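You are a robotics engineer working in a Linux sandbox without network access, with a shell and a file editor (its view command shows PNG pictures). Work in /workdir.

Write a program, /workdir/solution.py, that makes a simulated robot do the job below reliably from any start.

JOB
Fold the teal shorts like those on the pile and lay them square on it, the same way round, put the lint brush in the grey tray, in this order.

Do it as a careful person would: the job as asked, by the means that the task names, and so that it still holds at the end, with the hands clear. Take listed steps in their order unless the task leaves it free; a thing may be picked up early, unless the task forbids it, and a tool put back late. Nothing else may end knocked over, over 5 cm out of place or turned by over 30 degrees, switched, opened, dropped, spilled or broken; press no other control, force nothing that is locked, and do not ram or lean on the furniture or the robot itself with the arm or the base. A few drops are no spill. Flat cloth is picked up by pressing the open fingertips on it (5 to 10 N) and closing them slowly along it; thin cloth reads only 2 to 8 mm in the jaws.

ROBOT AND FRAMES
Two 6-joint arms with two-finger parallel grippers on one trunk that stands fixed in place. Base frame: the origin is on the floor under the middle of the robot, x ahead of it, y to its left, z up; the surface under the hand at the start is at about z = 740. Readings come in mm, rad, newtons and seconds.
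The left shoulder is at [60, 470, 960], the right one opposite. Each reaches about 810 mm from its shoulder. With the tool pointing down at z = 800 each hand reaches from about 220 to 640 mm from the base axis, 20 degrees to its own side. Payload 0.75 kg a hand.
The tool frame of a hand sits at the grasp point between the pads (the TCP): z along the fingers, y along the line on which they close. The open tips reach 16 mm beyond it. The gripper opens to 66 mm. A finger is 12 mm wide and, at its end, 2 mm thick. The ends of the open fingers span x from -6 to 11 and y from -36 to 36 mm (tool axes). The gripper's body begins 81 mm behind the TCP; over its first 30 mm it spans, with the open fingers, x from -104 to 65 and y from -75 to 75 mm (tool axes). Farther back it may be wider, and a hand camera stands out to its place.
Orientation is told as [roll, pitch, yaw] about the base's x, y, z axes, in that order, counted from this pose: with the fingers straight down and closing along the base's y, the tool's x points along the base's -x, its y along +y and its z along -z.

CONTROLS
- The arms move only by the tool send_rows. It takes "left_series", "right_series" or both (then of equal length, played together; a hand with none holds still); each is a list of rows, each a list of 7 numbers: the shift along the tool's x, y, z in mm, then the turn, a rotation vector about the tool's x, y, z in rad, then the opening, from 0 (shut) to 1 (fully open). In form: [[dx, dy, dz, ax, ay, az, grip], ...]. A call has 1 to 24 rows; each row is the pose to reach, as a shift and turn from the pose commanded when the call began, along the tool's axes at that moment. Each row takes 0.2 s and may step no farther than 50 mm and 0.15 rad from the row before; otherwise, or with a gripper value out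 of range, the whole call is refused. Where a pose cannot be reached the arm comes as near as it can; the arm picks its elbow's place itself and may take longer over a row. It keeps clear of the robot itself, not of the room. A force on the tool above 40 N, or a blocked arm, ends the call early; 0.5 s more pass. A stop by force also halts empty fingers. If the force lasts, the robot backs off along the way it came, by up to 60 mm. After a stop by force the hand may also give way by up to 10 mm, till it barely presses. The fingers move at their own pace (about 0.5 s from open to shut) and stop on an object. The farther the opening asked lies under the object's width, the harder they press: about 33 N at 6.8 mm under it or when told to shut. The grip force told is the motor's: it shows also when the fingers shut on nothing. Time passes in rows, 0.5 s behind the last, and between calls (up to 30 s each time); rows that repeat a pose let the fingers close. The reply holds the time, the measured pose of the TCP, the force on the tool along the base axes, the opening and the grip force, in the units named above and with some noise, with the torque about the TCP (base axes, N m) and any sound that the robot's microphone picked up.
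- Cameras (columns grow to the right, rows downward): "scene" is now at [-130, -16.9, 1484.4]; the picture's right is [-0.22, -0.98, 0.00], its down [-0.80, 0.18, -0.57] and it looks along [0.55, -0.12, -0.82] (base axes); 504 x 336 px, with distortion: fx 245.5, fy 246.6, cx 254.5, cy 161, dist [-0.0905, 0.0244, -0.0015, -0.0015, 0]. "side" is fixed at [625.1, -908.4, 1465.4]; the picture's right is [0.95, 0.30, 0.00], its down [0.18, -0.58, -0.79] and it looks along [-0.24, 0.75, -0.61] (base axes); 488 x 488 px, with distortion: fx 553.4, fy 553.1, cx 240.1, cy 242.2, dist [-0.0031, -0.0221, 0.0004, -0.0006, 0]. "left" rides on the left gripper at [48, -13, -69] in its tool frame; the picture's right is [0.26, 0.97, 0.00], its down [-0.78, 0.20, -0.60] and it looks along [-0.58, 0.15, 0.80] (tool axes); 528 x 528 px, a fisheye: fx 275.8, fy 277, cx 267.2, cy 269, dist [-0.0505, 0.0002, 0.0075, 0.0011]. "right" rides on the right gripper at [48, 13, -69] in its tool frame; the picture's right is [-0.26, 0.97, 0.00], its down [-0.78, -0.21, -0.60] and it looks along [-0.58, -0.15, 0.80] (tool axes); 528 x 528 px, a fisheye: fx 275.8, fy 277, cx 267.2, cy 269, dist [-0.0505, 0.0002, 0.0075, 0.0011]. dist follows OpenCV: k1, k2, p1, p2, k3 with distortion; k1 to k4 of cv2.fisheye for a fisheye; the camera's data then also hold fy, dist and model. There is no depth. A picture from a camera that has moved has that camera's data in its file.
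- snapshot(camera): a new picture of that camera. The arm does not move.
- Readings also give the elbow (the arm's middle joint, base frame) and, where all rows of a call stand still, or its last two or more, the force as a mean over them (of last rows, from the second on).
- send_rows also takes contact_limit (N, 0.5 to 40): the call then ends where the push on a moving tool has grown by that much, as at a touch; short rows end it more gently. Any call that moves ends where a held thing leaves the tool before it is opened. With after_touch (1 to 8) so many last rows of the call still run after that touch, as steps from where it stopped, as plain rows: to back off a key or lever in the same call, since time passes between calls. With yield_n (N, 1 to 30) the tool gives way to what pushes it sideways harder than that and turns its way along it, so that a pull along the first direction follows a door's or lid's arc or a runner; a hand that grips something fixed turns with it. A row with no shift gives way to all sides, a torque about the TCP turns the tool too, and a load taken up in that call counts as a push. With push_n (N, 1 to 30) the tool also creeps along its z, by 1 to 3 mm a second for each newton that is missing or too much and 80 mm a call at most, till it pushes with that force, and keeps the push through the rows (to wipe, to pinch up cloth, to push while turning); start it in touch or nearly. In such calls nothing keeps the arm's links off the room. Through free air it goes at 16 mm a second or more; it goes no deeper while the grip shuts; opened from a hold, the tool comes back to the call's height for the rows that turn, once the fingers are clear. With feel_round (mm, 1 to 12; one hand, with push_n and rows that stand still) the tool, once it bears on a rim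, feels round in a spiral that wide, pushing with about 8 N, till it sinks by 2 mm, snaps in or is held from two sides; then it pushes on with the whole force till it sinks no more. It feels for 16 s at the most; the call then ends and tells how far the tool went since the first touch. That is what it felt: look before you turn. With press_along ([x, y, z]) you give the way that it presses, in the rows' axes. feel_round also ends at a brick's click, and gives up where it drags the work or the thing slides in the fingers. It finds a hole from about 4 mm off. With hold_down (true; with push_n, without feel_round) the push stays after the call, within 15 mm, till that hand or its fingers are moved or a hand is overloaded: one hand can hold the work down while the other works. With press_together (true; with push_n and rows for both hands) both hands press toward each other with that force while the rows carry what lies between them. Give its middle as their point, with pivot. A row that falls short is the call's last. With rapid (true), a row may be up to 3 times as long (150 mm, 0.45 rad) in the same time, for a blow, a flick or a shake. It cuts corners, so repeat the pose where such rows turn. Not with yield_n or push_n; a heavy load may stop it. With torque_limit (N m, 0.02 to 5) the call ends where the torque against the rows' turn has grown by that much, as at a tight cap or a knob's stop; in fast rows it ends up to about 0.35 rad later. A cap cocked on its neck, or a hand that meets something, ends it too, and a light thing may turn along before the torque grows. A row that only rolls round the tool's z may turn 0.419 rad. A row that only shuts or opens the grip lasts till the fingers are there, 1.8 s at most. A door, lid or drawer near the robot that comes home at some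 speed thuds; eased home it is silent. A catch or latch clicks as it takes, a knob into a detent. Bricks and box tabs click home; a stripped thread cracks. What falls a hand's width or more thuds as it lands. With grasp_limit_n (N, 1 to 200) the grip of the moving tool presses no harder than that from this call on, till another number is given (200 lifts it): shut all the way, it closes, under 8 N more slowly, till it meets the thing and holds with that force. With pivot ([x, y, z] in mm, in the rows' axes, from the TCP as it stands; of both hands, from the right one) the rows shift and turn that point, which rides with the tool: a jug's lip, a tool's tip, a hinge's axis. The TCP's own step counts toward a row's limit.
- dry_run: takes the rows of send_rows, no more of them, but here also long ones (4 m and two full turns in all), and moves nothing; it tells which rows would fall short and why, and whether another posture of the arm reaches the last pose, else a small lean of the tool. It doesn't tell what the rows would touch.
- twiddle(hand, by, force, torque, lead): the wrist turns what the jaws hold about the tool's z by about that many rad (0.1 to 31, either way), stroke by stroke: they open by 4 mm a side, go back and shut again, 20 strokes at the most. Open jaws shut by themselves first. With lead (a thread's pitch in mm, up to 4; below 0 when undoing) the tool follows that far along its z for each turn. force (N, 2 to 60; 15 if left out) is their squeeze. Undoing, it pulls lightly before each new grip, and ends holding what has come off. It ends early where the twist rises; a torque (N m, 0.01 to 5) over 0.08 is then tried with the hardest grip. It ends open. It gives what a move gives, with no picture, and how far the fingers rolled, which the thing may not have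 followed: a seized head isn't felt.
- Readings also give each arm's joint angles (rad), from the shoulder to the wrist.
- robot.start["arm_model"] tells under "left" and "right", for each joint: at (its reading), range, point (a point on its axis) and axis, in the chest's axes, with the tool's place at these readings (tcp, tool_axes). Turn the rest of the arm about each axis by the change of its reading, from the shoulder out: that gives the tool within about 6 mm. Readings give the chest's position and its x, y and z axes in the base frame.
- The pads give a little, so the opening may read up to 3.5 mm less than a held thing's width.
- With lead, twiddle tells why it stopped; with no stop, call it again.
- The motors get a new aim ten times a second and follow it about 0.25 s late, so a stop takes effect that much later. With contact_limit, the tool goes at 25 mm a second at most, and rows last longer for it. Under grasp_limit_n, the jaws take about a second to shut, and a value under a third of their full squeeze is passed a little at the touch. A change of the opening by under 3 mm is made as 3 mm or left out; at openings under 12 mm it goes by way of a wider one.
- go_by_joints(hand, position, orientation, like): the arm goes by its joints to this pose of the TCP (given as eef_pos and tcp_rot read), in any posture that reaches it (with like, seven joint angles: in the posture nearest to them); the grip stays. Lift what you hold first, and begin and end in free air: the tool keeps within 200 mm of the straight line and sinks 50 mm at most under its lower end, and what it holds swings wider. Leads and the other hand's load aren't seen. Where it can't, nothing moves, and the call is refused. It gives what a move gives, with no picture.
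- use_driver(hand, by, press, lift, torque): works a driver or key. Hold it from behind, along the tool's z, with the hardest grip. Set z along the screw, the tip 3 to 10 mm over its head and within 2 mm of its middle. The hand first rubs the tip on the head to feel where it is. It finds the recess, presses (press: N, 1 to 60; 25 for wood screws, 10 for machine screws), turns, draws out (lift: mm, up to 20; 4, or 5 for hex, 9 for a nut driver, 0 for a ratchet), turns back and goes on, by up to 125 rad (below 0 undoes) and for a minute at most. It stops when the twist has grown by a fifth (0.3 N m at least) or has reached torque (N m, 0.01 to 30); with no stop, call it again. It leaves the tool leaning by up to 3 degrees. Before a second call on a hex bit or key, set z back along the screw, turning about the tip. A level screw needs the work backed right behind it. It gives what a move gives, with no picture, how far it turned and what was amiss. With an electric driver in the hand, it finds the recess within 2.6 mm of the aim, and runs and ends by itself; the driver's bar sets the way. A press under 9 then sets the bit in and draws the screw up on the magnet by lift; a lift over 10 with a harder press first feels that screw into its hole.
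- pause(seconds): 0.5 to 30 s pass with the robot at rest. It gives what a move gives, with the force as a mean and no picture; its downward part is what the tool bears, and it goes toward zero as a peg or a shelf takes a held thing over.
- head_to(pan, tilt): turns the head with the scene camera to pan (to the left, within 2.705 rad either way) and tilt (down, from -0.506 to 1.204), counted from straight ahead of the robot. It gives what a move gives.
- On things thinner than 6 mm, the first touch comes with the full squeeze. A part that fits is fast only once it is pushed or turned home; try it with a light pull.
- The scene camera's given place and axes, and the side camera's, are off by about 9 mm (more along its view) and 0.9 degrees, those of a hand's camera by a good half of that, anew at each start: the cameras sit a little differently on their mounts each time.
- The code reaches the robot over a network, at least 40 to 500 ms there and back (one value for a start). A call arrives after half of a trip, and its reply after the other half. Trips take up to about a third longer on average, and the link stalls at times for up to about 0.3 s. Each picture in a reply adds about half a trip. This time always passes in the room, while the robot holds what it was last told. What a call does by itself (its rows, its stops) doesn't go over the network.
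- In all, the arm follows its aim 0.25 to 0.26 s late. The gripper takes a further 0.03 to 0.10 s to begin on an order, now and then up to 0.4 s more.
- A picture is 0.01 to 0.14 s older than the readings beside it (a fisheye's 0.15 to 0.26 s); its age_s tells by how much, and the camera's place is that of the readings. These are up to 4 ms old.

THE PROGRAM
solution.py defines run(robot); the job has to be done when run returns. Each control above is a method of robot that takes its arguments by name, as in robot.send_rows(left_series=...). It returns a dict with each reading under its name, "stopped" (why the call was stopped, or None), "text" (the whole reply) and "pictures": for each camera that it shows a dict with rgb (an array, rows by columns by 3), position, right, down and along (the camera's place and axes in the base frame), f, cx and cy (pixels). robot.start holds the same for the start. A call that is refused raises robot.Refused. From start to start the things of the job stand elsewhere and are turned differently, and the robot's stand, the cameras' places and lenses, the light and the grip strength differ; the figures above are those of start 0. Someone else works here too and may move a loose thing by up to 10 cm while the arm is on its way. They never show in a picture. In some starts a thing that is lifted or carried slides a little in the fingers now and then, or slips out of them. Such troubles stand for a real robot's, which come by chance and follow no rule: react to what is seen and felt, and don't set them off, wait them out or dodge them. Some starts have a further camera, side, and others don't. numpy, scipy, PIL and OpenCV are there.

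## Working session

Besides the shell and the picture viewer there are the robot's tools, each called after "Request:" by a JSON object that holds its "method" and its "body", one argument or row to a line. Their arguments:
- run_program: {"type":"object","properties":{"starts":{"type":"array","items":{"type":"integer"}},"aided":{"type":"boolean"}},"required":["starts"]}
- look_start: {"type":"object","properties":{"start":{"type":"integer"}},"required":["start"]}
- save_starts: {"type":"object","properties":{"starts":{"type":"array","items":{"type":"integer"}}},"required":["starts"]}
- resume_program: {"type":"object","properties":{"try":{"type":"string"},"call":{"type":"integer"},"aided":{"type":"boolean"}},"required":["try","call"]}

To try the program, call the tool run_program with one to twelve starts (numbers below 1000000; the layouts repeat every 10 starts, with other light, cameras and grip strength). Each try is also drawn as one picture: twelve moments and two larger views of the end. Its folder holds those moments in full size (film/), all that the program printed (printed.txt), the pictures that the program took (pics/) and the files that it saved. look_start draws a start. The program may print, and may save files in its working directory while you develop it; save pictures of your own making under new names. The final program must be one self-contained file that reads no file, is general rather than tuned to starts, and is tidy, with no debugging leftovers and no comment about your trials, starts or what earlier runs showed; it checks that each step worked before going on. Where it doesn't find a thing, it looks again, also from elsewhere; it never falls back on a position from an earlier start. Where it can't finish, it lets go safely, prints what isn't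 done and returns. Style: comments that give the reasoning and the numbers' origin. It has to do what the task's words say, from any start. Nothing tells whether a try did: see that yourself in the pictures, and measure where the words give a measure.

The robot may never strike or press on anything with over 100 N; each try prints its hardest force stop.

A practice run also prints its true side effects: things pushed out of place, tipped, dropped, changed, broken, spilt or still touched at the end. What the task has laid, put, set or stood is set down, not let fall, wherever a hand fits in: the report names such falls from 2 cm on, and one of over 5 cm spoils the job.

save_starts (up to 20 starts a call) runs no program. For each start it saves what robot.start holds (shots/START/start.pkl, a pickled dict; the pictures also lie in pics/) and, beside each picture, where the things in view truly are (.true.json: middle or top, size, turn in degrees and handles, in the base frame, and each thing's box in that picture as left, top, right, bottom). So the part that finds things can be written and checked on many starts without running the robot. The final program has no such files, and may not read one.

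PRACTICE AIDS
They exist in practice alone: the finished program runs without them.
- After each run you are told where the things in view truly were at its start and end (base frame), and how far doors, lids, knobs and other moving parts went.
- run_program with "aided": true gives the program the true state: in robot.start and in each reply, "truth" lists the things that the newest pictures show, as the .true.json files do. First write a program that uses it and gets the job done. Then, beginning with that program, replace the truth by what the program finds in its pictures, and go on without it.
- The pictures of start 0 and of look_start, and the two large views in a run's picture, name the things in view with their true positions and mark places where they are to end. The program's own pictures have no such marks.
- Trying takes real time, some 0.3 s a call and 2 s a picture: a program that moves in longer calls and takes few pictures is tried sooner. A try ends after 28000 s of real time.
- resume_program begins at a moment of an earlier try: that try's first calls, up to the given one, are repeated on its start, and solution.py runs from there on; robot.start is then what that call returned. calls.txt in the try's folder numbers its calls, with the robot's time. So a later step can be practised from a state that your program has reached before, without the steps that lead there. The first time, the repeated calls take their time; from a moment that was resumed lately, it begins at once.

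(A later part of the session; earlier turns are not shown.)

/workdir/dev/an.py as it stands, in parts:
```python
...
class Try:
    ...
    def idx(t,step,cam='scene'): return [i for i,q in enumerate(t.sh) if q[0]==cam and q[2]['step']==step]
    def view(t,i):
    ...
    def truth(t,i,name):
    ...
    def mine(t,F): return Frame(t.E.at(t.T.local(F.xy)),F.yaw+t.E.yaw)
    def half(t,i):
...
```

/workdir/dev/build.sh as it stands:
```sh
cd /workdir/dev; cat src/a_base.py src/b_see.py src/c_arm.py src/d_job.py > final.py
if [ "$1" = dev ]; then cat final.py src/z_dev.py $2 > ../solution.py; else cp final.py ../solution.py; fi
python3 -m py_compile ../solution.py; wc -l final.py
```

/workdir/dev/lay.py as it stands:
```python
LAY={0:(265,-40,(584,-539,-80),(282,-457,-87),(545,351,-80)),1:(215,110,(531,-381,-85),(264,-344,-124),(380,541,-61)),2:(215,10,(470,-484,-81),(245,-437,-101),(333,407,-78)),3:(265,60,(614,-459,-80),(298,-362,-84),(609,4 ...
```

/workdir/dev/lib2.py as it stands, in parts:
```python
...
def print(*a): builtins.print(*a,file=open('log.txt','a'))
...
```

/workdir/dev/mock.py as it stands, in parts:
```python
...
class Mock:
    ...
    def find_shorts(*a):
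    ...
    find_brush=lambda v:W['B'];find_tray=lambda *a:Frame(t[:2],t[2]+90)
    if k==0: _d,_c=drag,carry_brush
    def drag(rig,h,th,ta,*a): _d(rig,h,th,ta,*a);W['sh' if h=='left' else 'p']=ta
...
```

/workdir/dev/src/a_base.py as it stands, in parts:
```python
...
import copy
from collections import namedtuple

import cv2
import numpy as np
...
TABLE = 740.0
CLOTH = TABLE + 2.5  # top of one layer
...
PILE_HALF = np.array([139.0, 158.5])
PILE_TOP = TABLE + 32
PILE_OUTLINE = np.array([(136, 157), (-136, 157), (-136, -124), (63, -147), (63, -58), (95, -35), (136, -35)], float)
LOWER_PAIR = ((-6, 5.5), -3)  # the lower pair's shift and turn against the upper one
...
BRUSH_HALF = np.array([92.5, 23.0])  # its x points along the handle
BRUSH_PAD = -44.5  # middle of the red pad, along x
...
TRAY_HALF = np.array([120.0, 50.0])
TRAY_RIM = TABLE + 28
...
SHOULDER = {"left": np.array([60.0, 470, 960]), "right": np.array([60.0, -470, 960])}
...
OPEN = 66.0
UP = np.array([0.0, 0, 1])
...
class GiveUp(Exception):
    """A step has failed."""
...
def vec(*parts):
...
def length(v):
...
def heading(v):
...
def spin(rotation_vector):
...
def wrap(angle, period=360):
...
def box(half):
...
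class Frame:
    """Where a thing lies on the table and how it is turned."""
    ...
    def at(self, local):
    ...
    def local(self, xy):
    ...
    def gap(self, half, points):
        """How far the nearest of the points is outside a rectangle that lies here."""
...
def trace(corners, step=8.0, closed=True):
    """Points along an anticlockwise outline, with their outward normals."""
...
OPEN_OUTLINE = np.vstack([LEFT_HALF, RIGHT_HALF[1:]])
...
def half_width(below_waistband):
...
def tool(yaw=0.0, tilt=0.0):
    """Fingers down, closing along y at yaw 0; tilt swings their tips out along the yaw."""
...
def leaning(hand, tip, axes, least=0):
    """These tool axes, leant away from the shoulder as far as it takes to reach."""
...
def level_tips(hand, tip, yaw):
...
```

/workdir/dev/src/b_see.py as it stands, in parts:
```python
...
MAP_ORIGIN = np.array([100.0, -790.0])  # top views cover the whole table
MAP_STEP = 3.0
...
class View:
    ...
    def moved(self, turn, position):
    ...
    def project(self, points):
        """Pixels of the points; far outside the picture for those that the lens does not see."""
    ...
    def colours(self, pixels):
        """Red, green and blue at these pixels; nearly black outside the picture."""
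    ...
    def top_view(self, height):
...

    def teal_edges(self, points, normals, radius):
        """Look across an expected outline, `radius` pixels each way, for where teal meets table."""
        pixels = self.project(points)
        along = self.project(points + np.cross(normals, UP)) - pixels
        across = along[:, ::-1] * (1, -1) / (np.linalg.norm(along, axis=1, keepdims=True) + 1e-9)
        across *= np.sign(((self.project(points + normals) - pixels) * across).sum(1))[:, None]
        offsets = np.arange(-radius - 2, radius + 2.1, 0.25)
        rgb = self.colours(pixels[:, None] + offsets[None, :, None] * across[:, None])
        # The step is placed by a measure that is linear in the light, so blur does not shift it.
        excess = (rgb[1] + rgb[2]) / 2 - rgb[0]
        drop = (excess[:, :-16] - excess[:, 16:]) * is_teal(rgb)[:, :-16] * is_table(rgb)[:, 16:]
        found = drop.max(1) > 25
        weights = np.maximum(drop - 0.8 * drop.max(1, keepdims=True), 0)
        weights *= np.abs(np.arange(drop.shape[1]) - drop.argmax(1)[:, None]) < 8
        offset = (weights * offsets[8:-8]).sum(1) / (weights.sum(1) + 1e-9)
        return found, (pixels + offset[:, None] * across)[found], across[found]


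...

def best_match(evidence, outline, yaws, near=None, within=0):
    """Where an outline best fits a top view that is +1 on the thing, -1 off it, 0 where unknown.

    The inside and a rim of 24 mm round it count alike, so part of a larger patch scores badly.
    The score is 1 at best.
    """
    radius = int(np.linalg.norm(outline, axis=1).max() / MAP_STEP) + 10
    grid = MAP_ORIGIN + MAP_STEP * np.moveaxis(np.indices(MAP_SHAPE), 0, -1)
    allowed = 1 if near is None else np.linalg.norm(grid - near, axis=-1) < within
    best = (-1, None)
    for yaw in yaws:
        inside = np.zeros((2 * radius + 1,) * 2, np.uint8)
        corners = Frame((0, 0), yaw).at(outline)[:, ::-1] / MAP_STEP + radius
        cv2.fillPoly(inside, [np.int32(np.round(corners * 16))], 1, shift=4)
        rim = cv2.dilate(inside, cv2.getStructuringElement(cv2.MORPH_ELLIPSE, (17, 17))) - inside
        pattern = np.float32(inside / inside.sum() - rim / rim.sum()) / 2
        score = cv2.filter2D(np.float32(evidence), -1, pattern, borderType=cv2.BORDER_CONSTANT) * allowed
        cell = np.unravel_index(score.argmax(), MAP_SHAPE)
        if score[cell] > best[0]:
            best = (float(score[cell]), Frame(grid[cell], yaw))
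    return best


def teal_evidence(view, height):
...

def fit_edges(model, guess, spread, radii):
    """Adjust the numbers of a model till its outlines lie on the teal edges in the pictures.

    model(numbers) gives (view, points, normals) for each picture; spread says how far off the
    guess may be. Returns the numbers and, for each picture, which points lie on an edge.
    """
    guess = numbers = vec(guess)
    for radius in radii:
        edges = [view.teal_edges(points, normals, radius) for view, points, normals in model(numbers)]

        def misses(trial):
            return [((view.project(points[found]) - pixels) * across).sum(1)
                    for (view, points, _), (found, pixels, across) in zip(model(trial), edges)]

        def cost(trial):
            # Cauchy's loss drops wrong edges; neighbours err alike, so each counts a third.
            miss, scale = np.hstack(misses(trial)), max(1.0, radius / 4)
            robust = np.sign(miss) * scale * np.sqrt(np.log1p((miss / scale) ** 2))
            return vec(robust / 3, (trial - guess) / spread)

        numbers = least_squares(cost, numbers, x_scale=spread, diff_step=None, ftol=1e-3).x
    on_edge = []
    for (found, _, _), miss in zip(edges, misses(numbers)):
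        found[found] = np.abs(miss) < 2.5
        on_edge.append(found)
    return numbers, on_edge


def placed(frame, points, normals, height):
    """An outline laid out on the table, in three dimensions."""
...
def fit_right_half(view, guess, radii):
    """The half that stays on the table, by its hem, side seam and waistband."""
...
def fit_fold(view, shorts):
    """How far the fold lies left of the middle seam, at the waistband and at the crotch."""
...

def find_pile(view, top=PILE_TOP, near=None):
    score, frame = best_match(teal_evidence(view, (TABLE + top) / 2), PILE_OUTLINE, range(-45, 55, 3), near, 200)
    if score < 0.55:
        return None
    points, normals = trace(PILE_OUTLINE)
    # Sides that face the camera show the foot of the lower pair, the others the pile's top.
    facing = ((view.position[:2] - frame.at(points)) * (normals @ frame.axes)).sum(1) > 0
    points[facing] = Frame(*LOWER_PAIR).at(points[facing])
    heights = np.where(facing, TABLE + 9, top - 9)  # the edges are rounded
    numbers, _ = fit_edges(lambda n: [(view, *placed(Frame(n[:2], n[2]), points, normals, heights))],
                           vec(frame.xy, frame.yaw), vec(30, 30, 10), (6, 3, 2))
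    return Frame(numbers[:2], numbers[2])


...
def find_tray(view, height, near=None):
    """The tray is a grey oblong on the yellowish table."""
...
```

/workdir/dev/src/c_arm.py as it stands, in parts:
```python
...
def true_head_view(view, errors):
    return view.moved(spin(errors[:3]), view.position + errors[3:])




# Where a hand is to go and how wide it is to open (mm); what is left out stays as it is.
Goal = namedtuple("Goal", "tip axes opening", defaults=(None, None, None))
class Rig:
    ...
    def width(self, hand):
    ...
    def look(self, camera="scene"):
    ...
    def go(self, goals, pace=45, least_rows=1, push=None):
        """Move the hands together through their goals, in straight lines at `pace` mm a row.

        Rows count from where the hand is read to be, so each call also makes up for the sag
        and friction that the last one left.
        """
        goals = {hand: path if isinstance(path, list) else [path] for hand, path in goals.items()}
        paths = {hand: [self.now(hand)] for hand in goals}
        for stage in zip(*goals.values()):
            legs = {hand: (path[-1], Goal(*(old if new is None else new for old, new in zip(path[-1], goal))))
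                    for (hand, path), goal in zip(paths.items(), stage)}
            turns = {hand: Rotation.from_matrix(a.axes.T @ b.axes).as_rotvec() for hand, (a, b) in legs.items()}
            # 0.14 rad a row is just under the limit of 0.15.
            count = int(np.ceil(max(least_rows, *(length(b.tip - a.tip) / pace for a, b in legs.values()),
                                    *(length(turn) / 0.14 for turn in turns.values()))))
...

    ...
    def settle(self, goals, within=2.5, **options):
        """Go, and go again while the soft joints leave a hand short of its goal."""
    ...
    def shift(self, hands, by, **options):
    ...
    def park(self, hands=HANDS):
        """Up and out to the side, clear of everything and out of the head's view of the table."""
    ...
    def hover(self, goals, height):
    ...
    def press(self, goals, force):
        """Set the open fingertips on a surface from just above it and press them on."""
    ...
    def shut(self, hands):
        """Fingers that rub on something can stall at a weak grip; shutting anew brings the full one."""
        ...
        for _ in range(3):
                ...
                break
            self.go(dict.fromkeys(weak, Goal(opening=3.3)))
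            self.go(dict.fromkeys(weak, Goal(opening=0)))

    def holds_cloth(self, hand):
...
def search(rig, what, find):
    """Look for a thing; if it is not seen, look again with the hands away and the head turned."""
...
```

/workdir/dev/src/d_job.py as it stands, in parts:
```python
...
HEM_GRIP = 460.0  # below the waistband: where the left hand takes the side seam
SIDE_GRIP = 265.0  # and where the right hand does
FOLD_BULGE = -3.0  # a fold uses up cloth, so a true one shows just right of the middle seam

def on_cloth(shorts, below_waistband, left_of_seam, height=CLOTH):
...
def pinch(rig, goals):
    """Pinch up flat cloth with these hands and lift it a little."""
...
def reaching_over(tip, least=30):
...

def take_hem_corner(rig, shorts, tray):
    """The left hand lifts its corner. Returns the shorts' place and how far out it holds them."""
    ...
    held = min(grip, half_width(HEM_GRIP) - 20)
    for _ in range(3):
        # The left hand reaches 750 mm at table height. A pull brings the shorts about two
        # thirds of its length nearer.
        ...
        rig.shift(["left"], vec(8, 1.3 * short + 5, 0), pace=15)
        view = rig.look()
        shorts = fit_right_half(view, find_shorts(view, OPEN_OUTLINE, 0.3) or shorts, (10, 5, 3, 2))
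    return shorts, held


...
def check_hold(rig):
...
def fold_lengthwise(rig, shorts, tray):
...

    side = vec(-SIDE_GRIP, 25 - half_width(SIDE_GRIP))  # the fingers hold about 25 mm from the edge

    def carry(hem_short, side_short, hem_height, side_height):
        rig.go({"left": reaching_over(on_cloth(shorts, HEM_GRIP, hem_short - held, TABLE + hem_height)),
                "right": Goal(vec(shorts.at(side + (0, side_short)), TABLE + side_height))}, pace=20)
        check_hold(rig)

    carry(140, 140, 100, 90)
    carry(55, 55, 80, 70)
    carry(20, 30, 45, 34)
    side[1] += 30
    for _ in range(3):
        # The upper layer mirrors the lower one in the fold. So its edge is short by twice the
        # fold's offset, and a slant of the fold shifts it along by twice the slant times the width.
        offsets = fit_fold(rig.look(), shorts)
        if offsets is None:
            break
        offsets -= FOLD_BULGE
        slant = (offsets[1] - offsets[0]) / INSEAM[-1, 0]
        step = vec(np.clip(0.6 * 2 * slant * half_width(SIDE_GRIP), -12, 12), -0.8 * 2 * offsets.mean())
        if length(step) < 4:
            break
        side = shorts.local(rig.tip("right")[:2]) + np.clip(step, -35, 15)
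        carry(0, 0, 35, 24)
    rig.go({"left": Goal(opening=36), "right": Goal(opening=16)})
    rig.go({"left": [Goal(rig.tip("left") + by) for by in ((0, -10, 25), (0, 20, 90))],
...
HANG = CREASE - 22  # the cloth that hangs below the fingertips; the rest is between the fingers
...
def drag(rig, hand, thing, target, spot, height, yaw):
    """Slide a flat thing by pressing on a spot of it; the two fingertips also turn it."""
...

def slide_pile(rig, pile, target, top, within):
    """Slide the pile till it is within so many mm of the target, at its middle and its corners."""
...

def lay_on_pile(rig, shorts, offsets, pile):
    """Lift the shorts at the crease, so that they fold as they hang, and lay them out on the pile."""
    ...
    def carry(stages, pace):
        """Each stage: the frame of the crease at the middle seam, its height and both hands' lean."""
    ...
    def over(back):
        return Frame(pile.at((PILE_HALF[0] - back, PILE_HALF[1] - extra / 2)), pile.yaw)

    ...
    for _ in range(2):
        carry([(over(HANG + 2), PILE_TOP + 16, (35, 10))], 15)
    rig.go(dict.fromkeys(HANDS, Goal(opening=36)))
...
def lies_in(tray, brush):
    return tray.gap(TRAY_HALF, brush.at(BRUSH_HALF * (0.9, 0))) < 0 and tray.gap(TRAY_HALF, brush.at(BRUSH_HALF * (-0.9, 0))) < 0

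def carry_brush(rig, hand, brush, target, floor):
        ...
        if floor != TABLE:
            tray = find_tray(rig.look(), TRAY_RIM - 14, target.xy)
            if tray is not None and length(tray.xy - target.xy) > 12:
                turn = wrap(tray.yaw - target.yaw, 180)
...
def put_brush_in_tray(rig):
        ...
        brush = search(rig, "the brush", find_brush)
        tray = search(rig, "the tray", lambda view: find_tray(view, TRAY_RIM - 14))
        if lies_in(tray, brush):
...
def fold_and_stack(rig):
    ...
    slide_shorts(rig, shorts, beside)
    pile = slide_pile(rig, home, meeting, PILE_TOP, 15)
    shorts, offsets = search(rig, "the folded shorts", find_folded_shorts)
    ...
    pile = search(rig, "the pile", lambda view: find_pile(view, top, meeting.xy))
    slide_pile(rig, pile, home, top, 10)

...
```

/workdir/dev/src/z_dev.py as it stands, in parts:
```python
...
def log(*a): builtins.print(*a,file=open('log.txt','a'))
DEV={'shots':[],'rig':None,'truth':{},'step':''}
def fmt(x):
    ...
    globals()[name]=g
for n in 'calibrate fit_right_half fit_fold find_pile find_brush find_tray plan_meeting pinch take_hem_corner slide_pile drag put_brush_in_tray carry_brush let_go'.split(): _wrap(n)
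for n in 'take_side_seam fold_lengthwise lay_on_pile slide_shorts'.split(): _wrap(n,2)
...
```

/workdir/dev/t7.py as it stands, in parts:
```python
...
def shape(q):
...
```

```bash
cd /workdir/dev; python3 - <<'E'
import re
p='src/b_see.py';s=open(p).read()
old=s[s.index("    def teal_edges("):s.index("def best_match(")]
new='''    def edges(self, points, normals, radius, is_inside):
        """Look across an expected outline, `radius` pixels each way, for where the table begins."""
        pixels = self.project(points)
        along = self.project(points + np.cross(normals, UP)) - pixels
        across = along[:, ::-1] * (1, -1) / (np.linalg.norm(along, axis=1, keepdims=True) + 1e-9)
        across *= np.sign(((self.project(points + normals) - pixels) * across).sum(1))[:, None]
        offsets = np.arange(-radius - 2, radius + 2.1, 0.25)
        rgb = self.colours(pixels[:, None] + offsets[None, :, None] * across[:, None])
        # The step is placed by a measure that is linear in the light, so blur does not shift it.
        # It falls by about 100 from teal to the table, and by about 30 from grey.
        excess = (rgb[1] + rgb[2]) / 2 - rgb[0]
        drop = (excess[:, :-16] - excess[:, 16:]) * is_inside(rgb)[:, :-16] * is_table(rgb)[:, 16:]
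        found = drop.max(1) > (25 if is_inside is is_teal else 12)
        weights = np.maximum(drop - 0.8 * drop.max(1, keepdims=True), 0)
        weights *= np.abs(np.arange(drop.shape[1]) - drop.argmax(1)[:, None]) < 8
        offset = (weights * offsets[8:-8]).sum(1) / (weights.sum(1) + 1e-9)
        return found, (pixels + offset[:, None] * across)[found], across[found]


def tealness(rgb):
    """About 0.8 on the shorts, 0 on anything grey and -0.2 on the table."""
    return np.log(np.sqrt(rgb[1] * rgb[2]) / rgb[0])


def is_teal(rgb):
    return (tealness(rgb) > 0.3) & (rgb[1] > 45)


def is_grey(rgb):
    return (np.abs(tealness(rgb) - 0.05) < 0.15) & (rgb[1] > 12)


def is_table(rgb):
    """Not teal, and brighter than the black robot and the tray."""
    return (tealness(rgb) < 0.15) & (rgb[0] > 80)


'''
s=s.replace(old,new)
s=s.replace('''def fit_edges(model, guess, spread, radii):
    """Adjust the numbers of a model till its outlines lie on the teal edges in the pictures.''','''def fit_edges(model, guess, spread, radii, is_inside=is_teal):
    """Adjust the numbers of a model till its outlines lie on the edges in the pictures.''')
s=s.replace("view.teal_edges(points, normals, radius)","view.edges(points, normals, radius, is_inside)")
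open(p,'w').write(s)
E
sh build.sh dev
cat > t9.py <<'E'
from an import *
np.set_printoptions(precision=1)
def tray2(view,near=None,foot=3,zf=TABLE+3,zr=TRAY_RIM):
    frame=find_tray(view,TRAY_RIM-14,near)
    if frame is None: return None,None,0
    points,normals=trace(box(TRAY_HALF),5)
    facing=((view.position[:2]-frame.at(points))*(normals@frame.axes)).sum(1)>0
    points[facing]-=foot*normals[facing]
    h=np.where(facing,zf,zr)
    n,(on,)=fit_edges(lambda n:[(view,*placed(Frame(n[:2],n[2]),points,normals,h))],vec(frame.xy,frame.yaw),vec(30,30,10),(6,3,2),is_grey)
    return frame,Frame(n[:2],n[2]),on.mean()
for s in range(10):
    t=Try('014',s);o=[]
    I=t.idx('')[1:2]+t.idx('put_brush_in_tray')[:2]+t.idx('carry_brush')+t.idx('put_brush_in_tray')[-4:-3]
    for i in I:
        q=t.truth(i,'grey tray');T=t.mine(Frame(q['centre'][:2],q['yaw']+90));v=t.view(i)
        a,b,m=tray2(v,T.xy)
        o.append('None' if a is None else f"{T.local(a.xy)[0]:.0f},{T.local(a.xy)[1]:.0f}>{T.local(b.xy)[0]:.0f},{T.local(b.xy)[1]:.0f},{wrap(b.yaw-T.yaw,180):.0f}({m:.1f})")
    print(s,' | '.join(o))
E
python3 t9.py
```

```text
995 final.py
0 4,-1>0,-2,-0(0.9) | 7,2>2,-3,0(0.9) | 4,-1>1,-2,0(1.0) | 4,2>6,-2,0(0.6) | 7,2>1,-2,0(0.9)
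1 1,-2>-4,-7,-0(0.9) | 3,-3>-5,-7,-0(0.8) | 1,-2>-5,-7,-0(0.8) | None | 1,-2>-5,-7,0(0.7)
2 10,-2>-2,-5,1(0.8) | 10,-2>-1,-5,1(0.8) | 10,-2>-2,-5,1(0.8) | 28,-3>13,-4,1(0.4) | 10,-2>-2,-5,1(0.8)
3 5,-1>1,2,1(0.9) | 5,-1>0,2,1(0.9) | 5,-1>-0,2,1(0.9) | -4,1>2,-0,1(0.6) | 5,-1>2,2,1(0.8)
4 9,2>-1,-5,1(0.8) | 9,2>-2,-5,1(0.8) | 9,-1>-1,-5,1(0.8) | -15,-8>-4,-4,1(0.5) | 9,-1>-1,-5,1(0.8)
5 3,1>-6,-2,0(0.8) | 3,1>-6,-2,0(0.8) | 3,1>-4,-2,0(0.9) | -7,3>0,-2,0(0.4) | 3,1>-5,-3,0(0.8)
6 2,2>-1,-1,0(0.9) | 2,2>-1,-1,0(0.9) | 2,2>-0,-1,0(0.9) | -4,1>1,-1,0(0.5) | 2,2>0,-1,0(0.9)
7 -1,-1>-2,-3,0(0.9) | 1,2>-2,-4,0(0.9) | 1,2>-2,-3,0(0.9) | -4,-14>-3,-3,0(0.5) | -3,-2>-2,-3,1(0.9)
8 6,2>4,-3,0(0.9) | 6,2>5,-3,-0(1.0) | 6,2>5,-3,-0(1.0) | 3,-12>4,-2,0(0.6) | 6,2>5,-3,-0(0.9)
9 9,0>9,-4,0(1.0) | 12,0>10,-3,0(1.0) | 12,0>10,-3,0(1.0) | 6,-3>9,-3,0(0.7) | 12,0>9,-4,0(1.0)
```

```bash
cd /workdir/dev; python3 - <<'E'
p='src/b_see.py';s=open(p).read()
old=s[s.index("def find_pile("):]
new='''def fit_block(view, frame, top, foot, is_inside):
    """Fit a thing that stands on the table; top and foot are (points, normals, height).

    Sides that face the camera end at its foot, the others at its top.
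    """
    facing = ((view.position[:2] - frame.at(top[0])) * (top[1] @ frame.axes)).sum(1) > 0
    points, heights = np.where(facing[:, None], foot[0], top[0]), np.where(facing, foot[1], top[2])
    numbers, _ = fit_edges(lambda n: [(view, *placed(Frame(n[:2], n[2]), points, top[1], heights))],
                           vec(frame.xy, frame.yaw), vec(30, 30, 10), (6, 3, 2), is_inside)
    return Frame(numbers[:2], numbers[2])


def find_pile(view, top=PILE_TOP, near=None):
    score, frame = best_match(teal_evidence(view, (TABLE + top) / 2), PILE_OUTLINE, range(-45, 55, 3), near, 200)
    if score < 0.55:
        return None
    points, normals = trace(PILE_OUTLINE)
    # The pairs' edges are rounded, so they stand out 9 mm from top and foot.
    return fit_block(view, frame, (points, normals, top - 9), (Frame(*LOWER_PAIR).at(points), TABLE + 9), is_teal)


def find_tray(view, near=None):
    """The tray is a grey oblong on the yellowish table."""
    rgb = view.top_view((TABLE + TRAY_RIM) / 2)
    blueness = np.log(rgb[2] / rgb[0])
    table = is_table(rgb) & (blueness < np.percentile(blueness[is_table(rgb)], 20) + 0.15)
    grey = ~table & ~is_teal(rgb) & (rgb[1] > 12) & (rgb[0] < 1.3 * rgb[1])
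    score, frame = best_match(grey * 1.0 - table, box(TRAY_HALF), range(-90, 90, 3), near, 140)
    if score < 0.5:
        return None
    points, normals = trace(box(TRAY_HALF), 5)
    return fit_block(view, frame, (points, normals, TRAY_RIM), (points - 7 * normals, TABLE + 3), is_grey)


def find_brush(view):
    """The red pad gives place and line; the white handle tells which way round it lies."""
    rgb = view.top_view(TABLE + 21)
    red = (np.log(rgb[0] / rgb[1]) > 0.45) & (rgb[0] > 60)  # 0.65 to 1 on the pad, 0.1 on the table
    _, labels, stats, _ = cv2.connectedComponentsWithStats(np.uint8(red))
    areas = stats[1:, cv2.CC_STAT_AREA] * MAP_STEP ** 2
    if not len(areas) or not 1500 < areas.max() < 6000:
        return None
    cells = MAP_ORIGIN + MAP_STEP * np.argwhere(labels == 1 + areas.argmax())
    line = heading(np.linalg.eigh(np.cov(cells.T))[1][:, 1])
    handle = np.column_stack([np.linspace(60, 115, 12), np.zeros(12)])

    def whiteness(yaw):
        spots = np.column_stack([Frame(cells.mean(0), yaw).at(handle), np.full(12, TABLE + 12)])
        return np.mean(view.colours(view.project(spots)).min(0))

    pad = Frame(cells.mean(0), max((line, line + 180), key=whiteness))
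    return Frame(pad.at((-BRUSH_PAD, 0)), wrap(pad.yaw))

'''
s=s.replace(old,new);open(p,'w').write(s)
E
sh build.sh dev
cat > t9.py <<'E'
from an import *
np.set_printoptions(precision=1)
def area(view):
    rgb = view.top_view(TABLE + 21)
    red = (np.log(rgb[0] / rgb[1]) > 0.45) & (rgb[0] > 60)
    _, labels, stats, _ = cv2.connectedComponentsWithStats(np.uint8(red))
    return np.sort(stats[1:, cv2.CC_STAT_AREA] * 9)[::-1][:2]
for s in range(10):
    t=Try('014',s);o=[]
    I=t.idx('put_brush_in_tray')[:1]+t.idx('carry_brush','right')[-1:]+t.idx('carry_brush','left')[-1:]+t.idx('put_brush_in_tray')[-1:]
    for i in I:
        q=t.truth(i,'lint brush');T=t.mine(Frame(q['centre'][:2],q['yaw']));v=t.view(i);b=find_brush(v)
        o.append(f'{area(v)}'+('None' if b is None else f"{T.local(b.xy)[0]:.0f},{T.local(b.xy)[1]:.0f},{wrap(b.yaw-T.yaw):.0f}"))
    tr=find_tray(v);qt=t.truth(i,'grey tray');TT=Frame(qt['centre'][:2],qt['yaw']+90)
    print(s,' | '.join(o),'in',None if b is None else (np.abs(tr.local(b.at(box(BRUSH_HALF))))-TRAY_HALF).max(0),'true',TT.local(q['centre'][:2]),q['centre'][2],q['tilt'])
E
python3 t9.py
```

```text
1004 final.py
0 [2475]-1,1,0 | [2952]-2,-1,-0 | [2916]4,3,1 | [2151]-0,1,1 in [-15.6 -19.9] true [10.2  0.4] 755.0 0
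1 [2646]-4,2,0 | [3042]-1,-2,0 | [2376]9,3,3 | []None in None true [  9.9 -23.8] 767.0 90
2 [2466]-3,2,1 | [2970]-2,-0,0 | [2844]5,2,1 | [2754]-16,-1,4 in [22.5 -4.1] true [ 31.7 -24.1] 767.0 8
3 [2466]-1,1,1 | [2961]0,1,-0 | [2763]2,7,6 | [1953]-0,1,0 in [-10.7 -21. ] true [13.6  0.7] 755.0 0
4 [2583]-4,9,1 | [2871]-3,-1,1 | [2763]5,4,2 | [2376]-2,4,4 in [-24.1 -13.5] true [ -5. -10.] 755.0 0
5 [2322]1,2,1 | [2889]1,-2,1 | [2511]1,6,4 | [1836]1,1,0 in [-13.3 -24.4] true [10.4 -6. ] 755.0 0
6 [2493]-1,0,1 | [2916]-1,-1,-1 | [2799]2,1,0 | [2034]-1,-1,1 in [-18.7 -22.5] true [ 5.6 -2.2] 755.0 0
7 [2259]-3,0,2 | [2871]-2,-2,-0 | [2853]3,2,0 | [2331]1,-2,1 in [-18.  -13.7] true [ 5.1 -9.9] 755.0 0
8 [2340]-2,4,0 | [3006]-2,1,-0 | [2889]1,6,0 | [2250]-4,-2,1 in [-11.4 -17.3] true [12.  -8.6] 755.0 0
9 [2151]-7,2,0 | [2889]-2,-1,0 | [2871]3,3,-1 | [2394]-11,0,2 in [ -2.8 -15.2] true [21.  4.] 755.0 0
```

```bash
cd /workdir; for s in 1 3 0 5 7; do echo "== $s"; grep -A24 '> lay_on_pile' runs/014_start$s/log.txt | grep -E 'lay_on|\] r' | cut -c1-150 | sed 's/^ *//' | sed -n '1p;5,12p'; done
```

```text
== 1
> lay_on_pile  F(673,283,1.1) [0.8 4.5] F(477,-202,15.7)
[209.9] r 3  [397.7  25.  745.9] e [0.4 1.4 2.4] F [6.2 7.2 5.2] w 44.0 0.8 
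[212.2] r 4 P [399.5  27.8 745.5] e [ 1.7  2.8 -0.4] F [ -6.8 -10.9  10. ] w 44.4 0.9 
[214.5] r 4 P [399.4  28.1 745.6] e [-0.1  0.3  0.1] F [-2.1 -1.9  8.4] w 44.0 1.3 
[217.2] r 1  [398.2  29.1 745.9] e [-1.3  1.   0.4] F [-6.  -7.9  7.8] w 3.0 29.6 
[218.7] r 3  [391.7  24.5 749.4] e [ -6.4  -4.6 -24.6] F [ 4.2  7.5 -4.7] w 3.0 29.0 
[222.4] r 14  [ 420.9    0.2 1054.4] e [-2.   4.3 -5.6] F [ 2.9  5.9 -3.8] w 2.6 29.6 
[228.1] r 18  [ 640.6 -255.  1069.6] e [-11.4  -0.7  14.6] F [-14.4  -2.5  -6. ] w 2.6 29.0 
== 3
> lay_on_pile  F(735,294,-0.2) [-10.2  -1.4] F(476,-223,17.1)
[121.5] r 3  [455.   40.7 747.8] e [ 0.2 -0.   4.3] F [-5.8 -8.1  8.6] w 46.0 0.0 
[122.9] r 4 P [455.3  41.1 747.6] e [ 0.3  0.4 -0.2] F [ -9.3 -10.4  10.5] w 46.0 0.0 
[124.3] r 4 P [455.1  41.5 747.7] e [-0.2  0.4  0.1] F [-7.7 -9.8 10. ] w 46.0 0.1 
[126.3] r 1  [456.4  43.1 748.2] e [1.2 1.6 0.5] F [-1.3 -2.3  7.7] w 5.1 14.1 
[127.6] r 1  [456.4  43.3 748.2] e [ 0.   0.1 -0.1] F [-0.5 -1.5  7.5] w 5.5 8.0 
[128.6] r 1  [456.4  43.3 748.2] e [0. 0. 0.] F [-1.1 -2.3  7.2] w 4.3 22.8 
[129.8] r 3  [447.6  40.8 752.2] e [ -8.8  -2.5 -24. ] F [10.2 12.7 -5.6] w 4.3 22.9 
[133.0] r 13  [ 468.4   11.5 1050.5] e [-6.   2.8 -9.5] F [ 1.7  4.9 -3.9] w 4.3 23.0 
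== 0
> lay_on_pile  F(690,261,-1.0) [-9.2  1.2] F(452,-238,15.2)
[149.6] r 2  [404.   10.1 752.2] e [-1.  -0.1 -2.3] F [ -9.4 -11.1   2.5] w 45.8 0.0 
[150.8] r 2  [405.1  10.7 754.2] e [ 0.1  0.5 -0.3] F [-2.4 -3.   1.2] w 45.8 0.1 
[152.2] r 3  [405.9  10.4 745.5] e [ 0.8 -0.4  2. ] F [-5.4 -7.6  3.1] w 45.8 0.1 
[153.8] r 4 P [407.3  12.2 740.8] e [ 1.4  1.8 -4.8] F [-8.5 -9.5  9.5] w 45.8 0.5 
[155.4] r 4 P [407.4  12.4 740.8] e [0.1 0.2 0. ] F [-7.3 -7.7  9.1] w 45.8 0.2 
[157.8] r 1  [408.3  15.3 741.7] e [0.9 2.9 0.9] F [0.  2.3 8.3] w 8.4 20.0 
[159.2] r 3  [400.8  10.4 745.5] e [ -7.5  -4.8 -24.1] F [ 1.5  4.6 -4.5] w 8.0 19.6 
[162.8] r 14  [ 423.6  -18.2 1056.6] e [-3.7  2.6 -3.4] F [ 4.3  8.7 -2.4] w 7.7 18.2 
== 5
> lay_on_pile  F(744,277,-4.1) [-10.2  -8.8] F(450,-233,15.1)
[150.9] r 3  [445.9  43.2 746.6] e [0.6 0.1 3.1] F [-4.3 -5.8  6.3] w 46.0 0.0 
[152.3] r 4 P [446.7  44.3 746.2] e [ 0.8  1.1 -0.4] F [ -8.6 -10.8  11. ] w 46.0 0.0 
[157.9] r 1  [447.   46.  746.2] e [0.3 1.7 0.1] F [-0.7 -2.   8.1] w 9.4 32.5 
[161.5] r 3  [442.   41.4 748.7] e [ -5.   -4.8 -25.6] F [ 7.4  8.6 -3.4] w 9.2 32.3 
[164.9] r 14  [ 461.3    7.8 1056. ] e [-3.  1. -4.] F [ 3.1  4.6 -4.1] w 9.0 32.1 
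[169.3] r 18  [ 619.  -291.5 1069. ] e [-5.1 -3.5 14. ] F [-13.3  -2.4  -6.9] w 8.7 31.0 
== 7
> lay_on_pile  F(748,293,-1.2) [-11.3  -5.7] F(434,-202,4.3)
[213.6] r 3  [461.9  42.  747. ] e [-0.  -0.5  3.5] F [-7.  -9.6  5.8] w 46.1 0.6 
[215.1] r 4 P [463.   44.8 746.8] e [ 1.   2.8 -0.2] F [-3.8 -4.3  8.6] w 46.1 0.3 
[216.5] r 4 P [463.1  45.  746.7] e [ 0.1  0.2 -0.1] F [-6.5 -6.9 10.4] w 46.1 0.2 
[222.1] r 1  [463.2  46.7 746.9] e [0.2 1.7 0.2] F [-3.9 -3.9  9.7] w 8.0 16.8 
[243.3] r 3  [457.3  41.7 748.7] e [ -6.1  -5.3 -26.1] F [10.  12.3 -5.2] w 7.7 15.1 
```

```bash
cd /workdir/dev; python3 - <<'E'
p='src/c_arm.py';s=open(p).read()
s=s.replace('''    return view.moved(spin(errors[:3]), view.position + errors[3:])




''','''    return view.moved(spin(errors[:3]), view.position + errors[3:])


''')
s=s.replace('''        Rows count from where the hand is read to be, so each call also makes up for the sag
        and friction that the last one left.
''','''        The rows hold the way from where the hand is read to be, and the arm adds them to its
        last command. So each call also makes up for the sag and friction that the last one left.
''')
s=s.replace('''            self.go(dict.fromkeys(weak, Goal(opening=3.3)))
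            self.go(dict.fromkeys(weak, Goal(opening=0)))
''','''            for opening in (3.3, 0):
                with suppress(Stopped):  # easing the grip can be reported as losing hold
                    self.go(dict.fromkeys(weak, Goal(opening=opening)))
''')
open(p,'w').write(s)
p='src/a_base.py';s=open(p).read()
s=s.replace("from collections import namedtuple\n","from collections import namedtuple\nfrom contextlib import suppress\n")
open(p,'w').write(s)

p='src/d_job.py';s=open(p).read()
s=s.replace("FOLD_BULGE = -3.0  # a fold uses up cloth, so a true one shows just right of the middle seam","FOLD_BULGE = -12.0  # a fold uses up cloth, so a true one shows this far right of the middle seam")
old=s[s.index("def take_hem_corner("):s.index("    for _ in range(3):\n        # The left hand reaches 750")]
new='''def refit(rig, shorts):
    view = rig.look()
    return fit_right_half(view, find_shorts(view, OPEN_OUTLINE, 0.3) or shorts, (10, 5, 3, 2))


def take_hem_corner(rig, shorts, tray):
    """The left hand lifts its corner. Returns the shorts' place and how far out it holds them."""
    # With the outer finger just off the cloth, no strip is left to turn over. That finger needs
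    # 20 mm of room from the tray; else the shorts are first slid away from it.
    grip = half_width(HEM_GRIP) - 3
    for _ in range(2):
        lacking = 20 - tray.gap(TRAY_HALF, on_cloth(shorts, HEM_GRIP, grip + 21)[:2])
        if lacking > 2:
            drag(rig, "right", shorts, Frame(shorts.at((0, -lacking - 5)), shorts.yaw), (-270, -240), CLOTH, 90)
            shorts = refit(rig, shorts)
    # Tilted inwards, the gripper's body keeps off the stand.
    pinch(rig, {"left": Goal(on_cloth(shorts, HEM_GRIP, grip), tool(shorts.yaw, -12), 42)})
    held = half_width(HEM_GRIP) - 20  # closing, the inner finger drags its cloth to the edge
'''
s=s.replace(old,new)
s=s.replace('''        view = rig.look()
        shorts = fit_right_half(view, find_shorts(view, OPEN_OUTLINE, 0.3) or shorts, (10, 5, 3, 2))
    return shorts, held''','''        shorts = refit(rig, shorts)
    return shorts, held''')
old=s[s.index("    side = vec(-SIDE_GRIP, 25"):s.index("    rig.go({\"left\": Goal(opening=36), \"right\": Goal(opening=16)})")]
new='''    def carry(hem_short, side_short, hem_height, side_height):
        """Bring each grip to so many mm short of its place on the lower half."""
        side = 25 - half_width(SIDE_GRIP)  # the fingers hold about 25 mm from the edge
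        rig.go({"left": reaching_over(on_cloth(shorts, HEM_GRIP, hem_short - held, TABLE + hem_height)),
                "right": Goal(on_cloth(shorts, SIDE_GRIP, side_short + side, TABLE + side_height))}, pace=20)
        check_hold(rig)

    carry(140, 140, 100, 90)
    carry(55, 55, 80, 70)
    carry(20, 30, 45, 34)
    short = 30
    for step in range(3):
        # The upper layer mirrors the lower one in the fold, so its edge is short by twice the
        # fold's offset. Cloth can be pulled but not pushed: make up a little less than that.
        offsets = fit_fold(rig.look(), shorts)
        pull = 15 * (step == 0) if offsets is None else np.clip(1.5 * (offsets.mean() - FOLD_BULGE), 0, 30)
        if step and pull < 5:
            break
        short = shorts.local(rig.tip("right")[:2])[1] + half_width(SIDE_GRIP) - 25 - pull
        carry(0, short, 35, 24)
'''
s=s.replace(old,new)
s=s.replace("    short = 30\n","")

old=s[s.index("def slide_pile("):s.index("def lay_on_pile(")]
new='''def slide_pile(rig, pile, target):
    """Slide the bare pile to within 15 mm and 8 degrees of the target."""
    for _ in range(4):
        way = target.xy - pile.xy
        if length(way) < 15 and abs(target.yaw - pile.yaw) < 8:
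            break
        # Pulled ahead of its middle it follows like a cart; a small shift is made at the middle.
        spot = pile.local(pile.xy + way * min(0.5, 50 / max(length(way), 1)))
        drag(rig, "right", pile, target, spot, PILE_TOP, heading((pile.xy + target.xy) / 2 - SHOULDER["right"][:2]))
        pile = search(rig, "the pile", lambda view: find_pile(view, near=target.xy))
    return pile


def push_pile(rig, pile, target, contact, inward):
    """Push the lower pair with both fingertips, at a point of its side, along a rigid motion."""
    def goal(frame, back, height):
        tip = vec(frame.at(contact - back * inward), height)
        yaw = frame.yaw + heading(inward)
        # The tips lead by 15 degrees, so that the fingers keep off the cloth higher up.
        flip = abs(wrap(yaw - heading(tip - SHOULDER["right"]))) > 90
        return Goal(tip, leaning("right", tip, tool(yaw + 180, -15) if flip else tool(yaw, 15)), OPEN)

    low = TABLE + 8
    rig.go({"right": [goal(pile, 35, PILE_TOP + 100), goal(pile, 35, low + 30)]})
    rig.settle({"right": goal(pile, 30, low)}, within=4, pace=15)
    rig.go({"right": [goal(pile, 0, low), goal(target, 0, low)]}, pace=12)
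    rig.go({"right": [goal(target, 35, low + 10), goal(target, 45, PILE_TOP + 100)]}, pace=25)
    rig.park(["right"])


def return_pile(rig, pile, home, top):
    """Push the pile back to its place. Pressed on from above, the shorts would slip on it."""
    for _ in range(7):
        way = pile.local(home.xy)
        inward = max(np.array([(0, -1), (1, 0), (0, 1)]), key=lambda side: way @ side)  # the sides in reach
        if way @ inward < 12:
            break
        # In stages of 170 mm, and within 27 degrees of straight ahead, lest the fingertips slip.
        part, across = min(1, 170 / (way @ inward)), np.array([-inward[1], inward[0]])
        line = inward + across * np.clip((way @ across) / (way @ inward), -0.5, 0.5)
        step, turn = line * part * (way @ inward), part * (home.yaw - pile.yaw)
        # A push e beside the middle turns a slab by e / r^2 per mm; r is about 115 mm here.
        beside = np.clip(-115 ** 2 * np.radians(turn) / length(step), -30, 30)
        target = Frame(pile.at(step), pile.yaw - np.degrees(beside * length(step) / 115 ** 2))
        push_pile(rig, pile, target, beside * across - line * (abs(PILE_HALF @ inward) + 10), inward)
        pile = search(rig, "the pile", lambda view: find_pile(view, top, target.xy))
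    if length(pile.xy - home.xy) > 40 or abs(pile.yaw - home.yaw) > 25:
        raise GiveUp("the pile does not go back to its place")


'''
s=s.replace(old,new)
s=s.replace("PILE_HALF[1] - extra / 2)), pile.yaw)","PILE_HALF[1] + 10 - extra / 2)), pile.yaw)")
s=s.replace("over(HANG + 2)","over(HANG + 8)")
s=s.replace('''    return tray.gap(TRAY_HALF, brush.at(BRUSH_HALF * (0.9, 0))) < 0 and tray.gap(TRAY_HALF, brush.at(BRUSH_HALF * (-0.9, 0))) < 0''','''    return bool(np.all(np.abs(tray.local(brush.at(box(BRUSH_HALF)))) < TRAY_HALF + 3))''')
s=s.replace("find_tray(rig.look(), TRAY_RIM - 14, target.xy)","find_tray(rig.look(), target.xy)")
s=s.replace("length(tray.xy - target.xy) > 12:","length(tray.xy - target.xy) > 18:")
s=s.replace("lambda view: find_tray(view, TRAY_RIM - 14)","find_tray")
s=s.replace("slide_pile(rig, home, meeting, PILE_TOP, 15)","slide_pile(rig, home, meeting)")
s=s.replace("    slide_pile(rig, pile, home, top, 10)","    return_pile(rig, pile, home, top)")
open(p,'w').write(s)
p='src/z_dev.py';s=open(p).read()
s=s.replace("slide_pile drag","slide_pile return_pile push_pile drag")
open(p,'w').write(s)
E
cat > x_pinch.py <<'E'

_lay=lay_on_pile
def lay_on_pile(rig,shorts,offsets,pile):
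    DEV['step']='exp'
    V=[(46,6,1),(64,6,1),(64,10,8),(46,10,6),(64,3,8),(36,6,5)]
    k=int(abs(rig.robot.start['right_eef_pos'][0])*10)%6
    for j,u in enumerate((400,370,340,310,250,220)):
        op,f,rows=V[(j+k)%6]
        v=29-half_width(u);spot=on_cloth(shorts,u,v,CLOTH+3)
        g={'right':Goal(spot,level_tips('right',spot,shorts.yaw+90),op)}
        try:
            rig.hover(g,60);rig.press(g,f)
            if rows>1: rig.go({'right':Goal(opening=0)},least_rows=rows,push=f)
            rig.shut(['right']);w=rig.width('right')
            rig.shift(['right'],25*UP,least_rows=2)
            rig.go({'right':Goal(on_cloth(shorts,u,v+20,TABLE+55))},pace=20)
            rig.look('right')
            log('EXP',len(DEV['shots'])-1,u,op,f,rows,w,rig.width('right'),fmt(shorts))
            rig.go({'right':Goal(on_cloth(shorts,u,v-3,TABLE+14))},pace=20)
        except Stopped as e: log('EXPSTOP',e)
        rig.go({'right':Goal(opening=50)});rig.shift(['right'],60*UP)
    rig.park();DEV['step']=''
    shorts,offsets=search(rig,'x',find_folded_shorts)
    _lay(rig,shorts,offsets,pile)
E
sed -i 's/^    if k==0: _d,_c=drag,carry_brush/    if k==0: _d,_c,_p=drag,carry_brush,push_pile\n    def push_pile(rig,p,t,*a): _p(rig,p,t,*a);W["p"]=t;BAD.setdefault("push",[]).append((int(t.xy[0]),int(t.xy[1]),int(t.yaw)))/; s/W\[.sh. if h==.left. else .p.\]=ta/W["sh" if a[1]<760 else "p"]=ta/' mock.py
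sh build.sh dev x_pinch.py; python3 mock.py
```

```text
1041 final.py
0 91 201 {'fold_lengthwise/fold_and_stackl': (563, 152, 859), 'carry/fold_lengthwisel': (583, 152, 769), 'park/fold_lengthwisel': (441, 167, 918), 'shift/lay_on_pilel': (528, 150, 900), 'park/lay_on_pilel': (313, 162, 1011), 'push': [(517, -386, 14), (584, -539, 10)]}
1 88 188 {'fold_lengthwise/fold_and_stackl': (558, 155, 904), 'carry/fold_lengthwisel': (569, 155, 814), 'park/fold_lengthwisel': (468, 167, 943), 'push': [(526, -364, 6), (531, -381, 5)]}
2 106 225 {'hover/pinchl': (248, 161, 875), 'hover/pressl': (242, 161, 831), 'settle/pressl': (242, 161, 824), 'press/pinchl': (242, 161, 813), 'shut/pinchl': (242, 161, 813), 'shift/pinchl': (243, 161, 841), 'take_hem_corner/fold_lengthwisel': (249, 161, 883), 'shift/take_hem_cornerl': (242, 166, 883), 'fold_lengthwise/fold_and_stackl': (565, 108, 866), 'carry/fold_lengthwisel': (584, 108, 776), 'park/fold_lengthwisel': (327, 164, 987), 'shift/lay_on_pilel': (469, 154, 892), 'park/lay_on_pilel': (290, 167, 1031), 'push': [(453, -368, 9), (470, -484, 9)]}
3 89 196 {'park/lay_on_pilel': (325, 167, 1000), 'push': [(556, -359, 13), (614, -459, 10)]}
4 89 191 {'fold_lengthwise/fold_and_stackl': (558, 155, 904), 'carry/fold_lengthwisel': (569, 155, 814), 'park/fold_lengthwisel': (468, 167, 943), 'shift/lay_on_pilel': (528, 150, 900), 'park/lay_on_pilel': (313, 162, 1011), 'push': [(545, -376, 12), (569, -413, 10)]}
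5 101 217 {'shift/lay_on_pilel': (528, 150, 900), 'park/lay_on_pilel': (313, 162, 1011), 'push': [(572, -366, 14), (636, -439, 12)]}
6 90 194 {'fold_lengthwise/fold_and_stackl': (569, 151, 880), 'carry/fold_lengthwisel': (584, 151, 790), 'park/fold_lengthwisel': (450, 166, 934), 'shift/lay_on_pilel': (469, 154, 892), 'park/lay_on_pilel': (290, 167, 1031), 'push': [(478, -364, 0), (500, -438, -5)]}
7 106 227 {'park/fold_and_stackr': (603, 288, 1115), 'shift/lay_on_pilel': (469, 154, 892), 'park/lay_on_pilel': (290, 167, 1031), 'push': [(543, -352, 4), (623, -385, 1), (625, -402, 2)]}
8 93 201 {'fold_lengthwise/fold_and_stackl': (558, 155, 904), 'carry/fold_lengthwisel': (569, 155, 814), 'park/fold_lengthwisel': (468, 167, 943), 'shift/lay_on_pilel': (463, 163, 891), 'park/lay_on_pilel': (293, 165, 1020), 'push': [(552, -342, -5), (564, -374, -9), (577, -376, -9)]}
9 92 199 {'fold_lengthwise/fold_and_stackl': (563, 134, 860), 'carry/fold_lengthwisel': (583, 134, 770), 'park/fold_lengthwisel': (388, 163, 945), 'shift/lay_on_pilel': (528, 150, 900), 'park/lay_on_pilel': (313, 162, 1011), 'push': [(520, -385, 15), (572, -498, 12)]}
```

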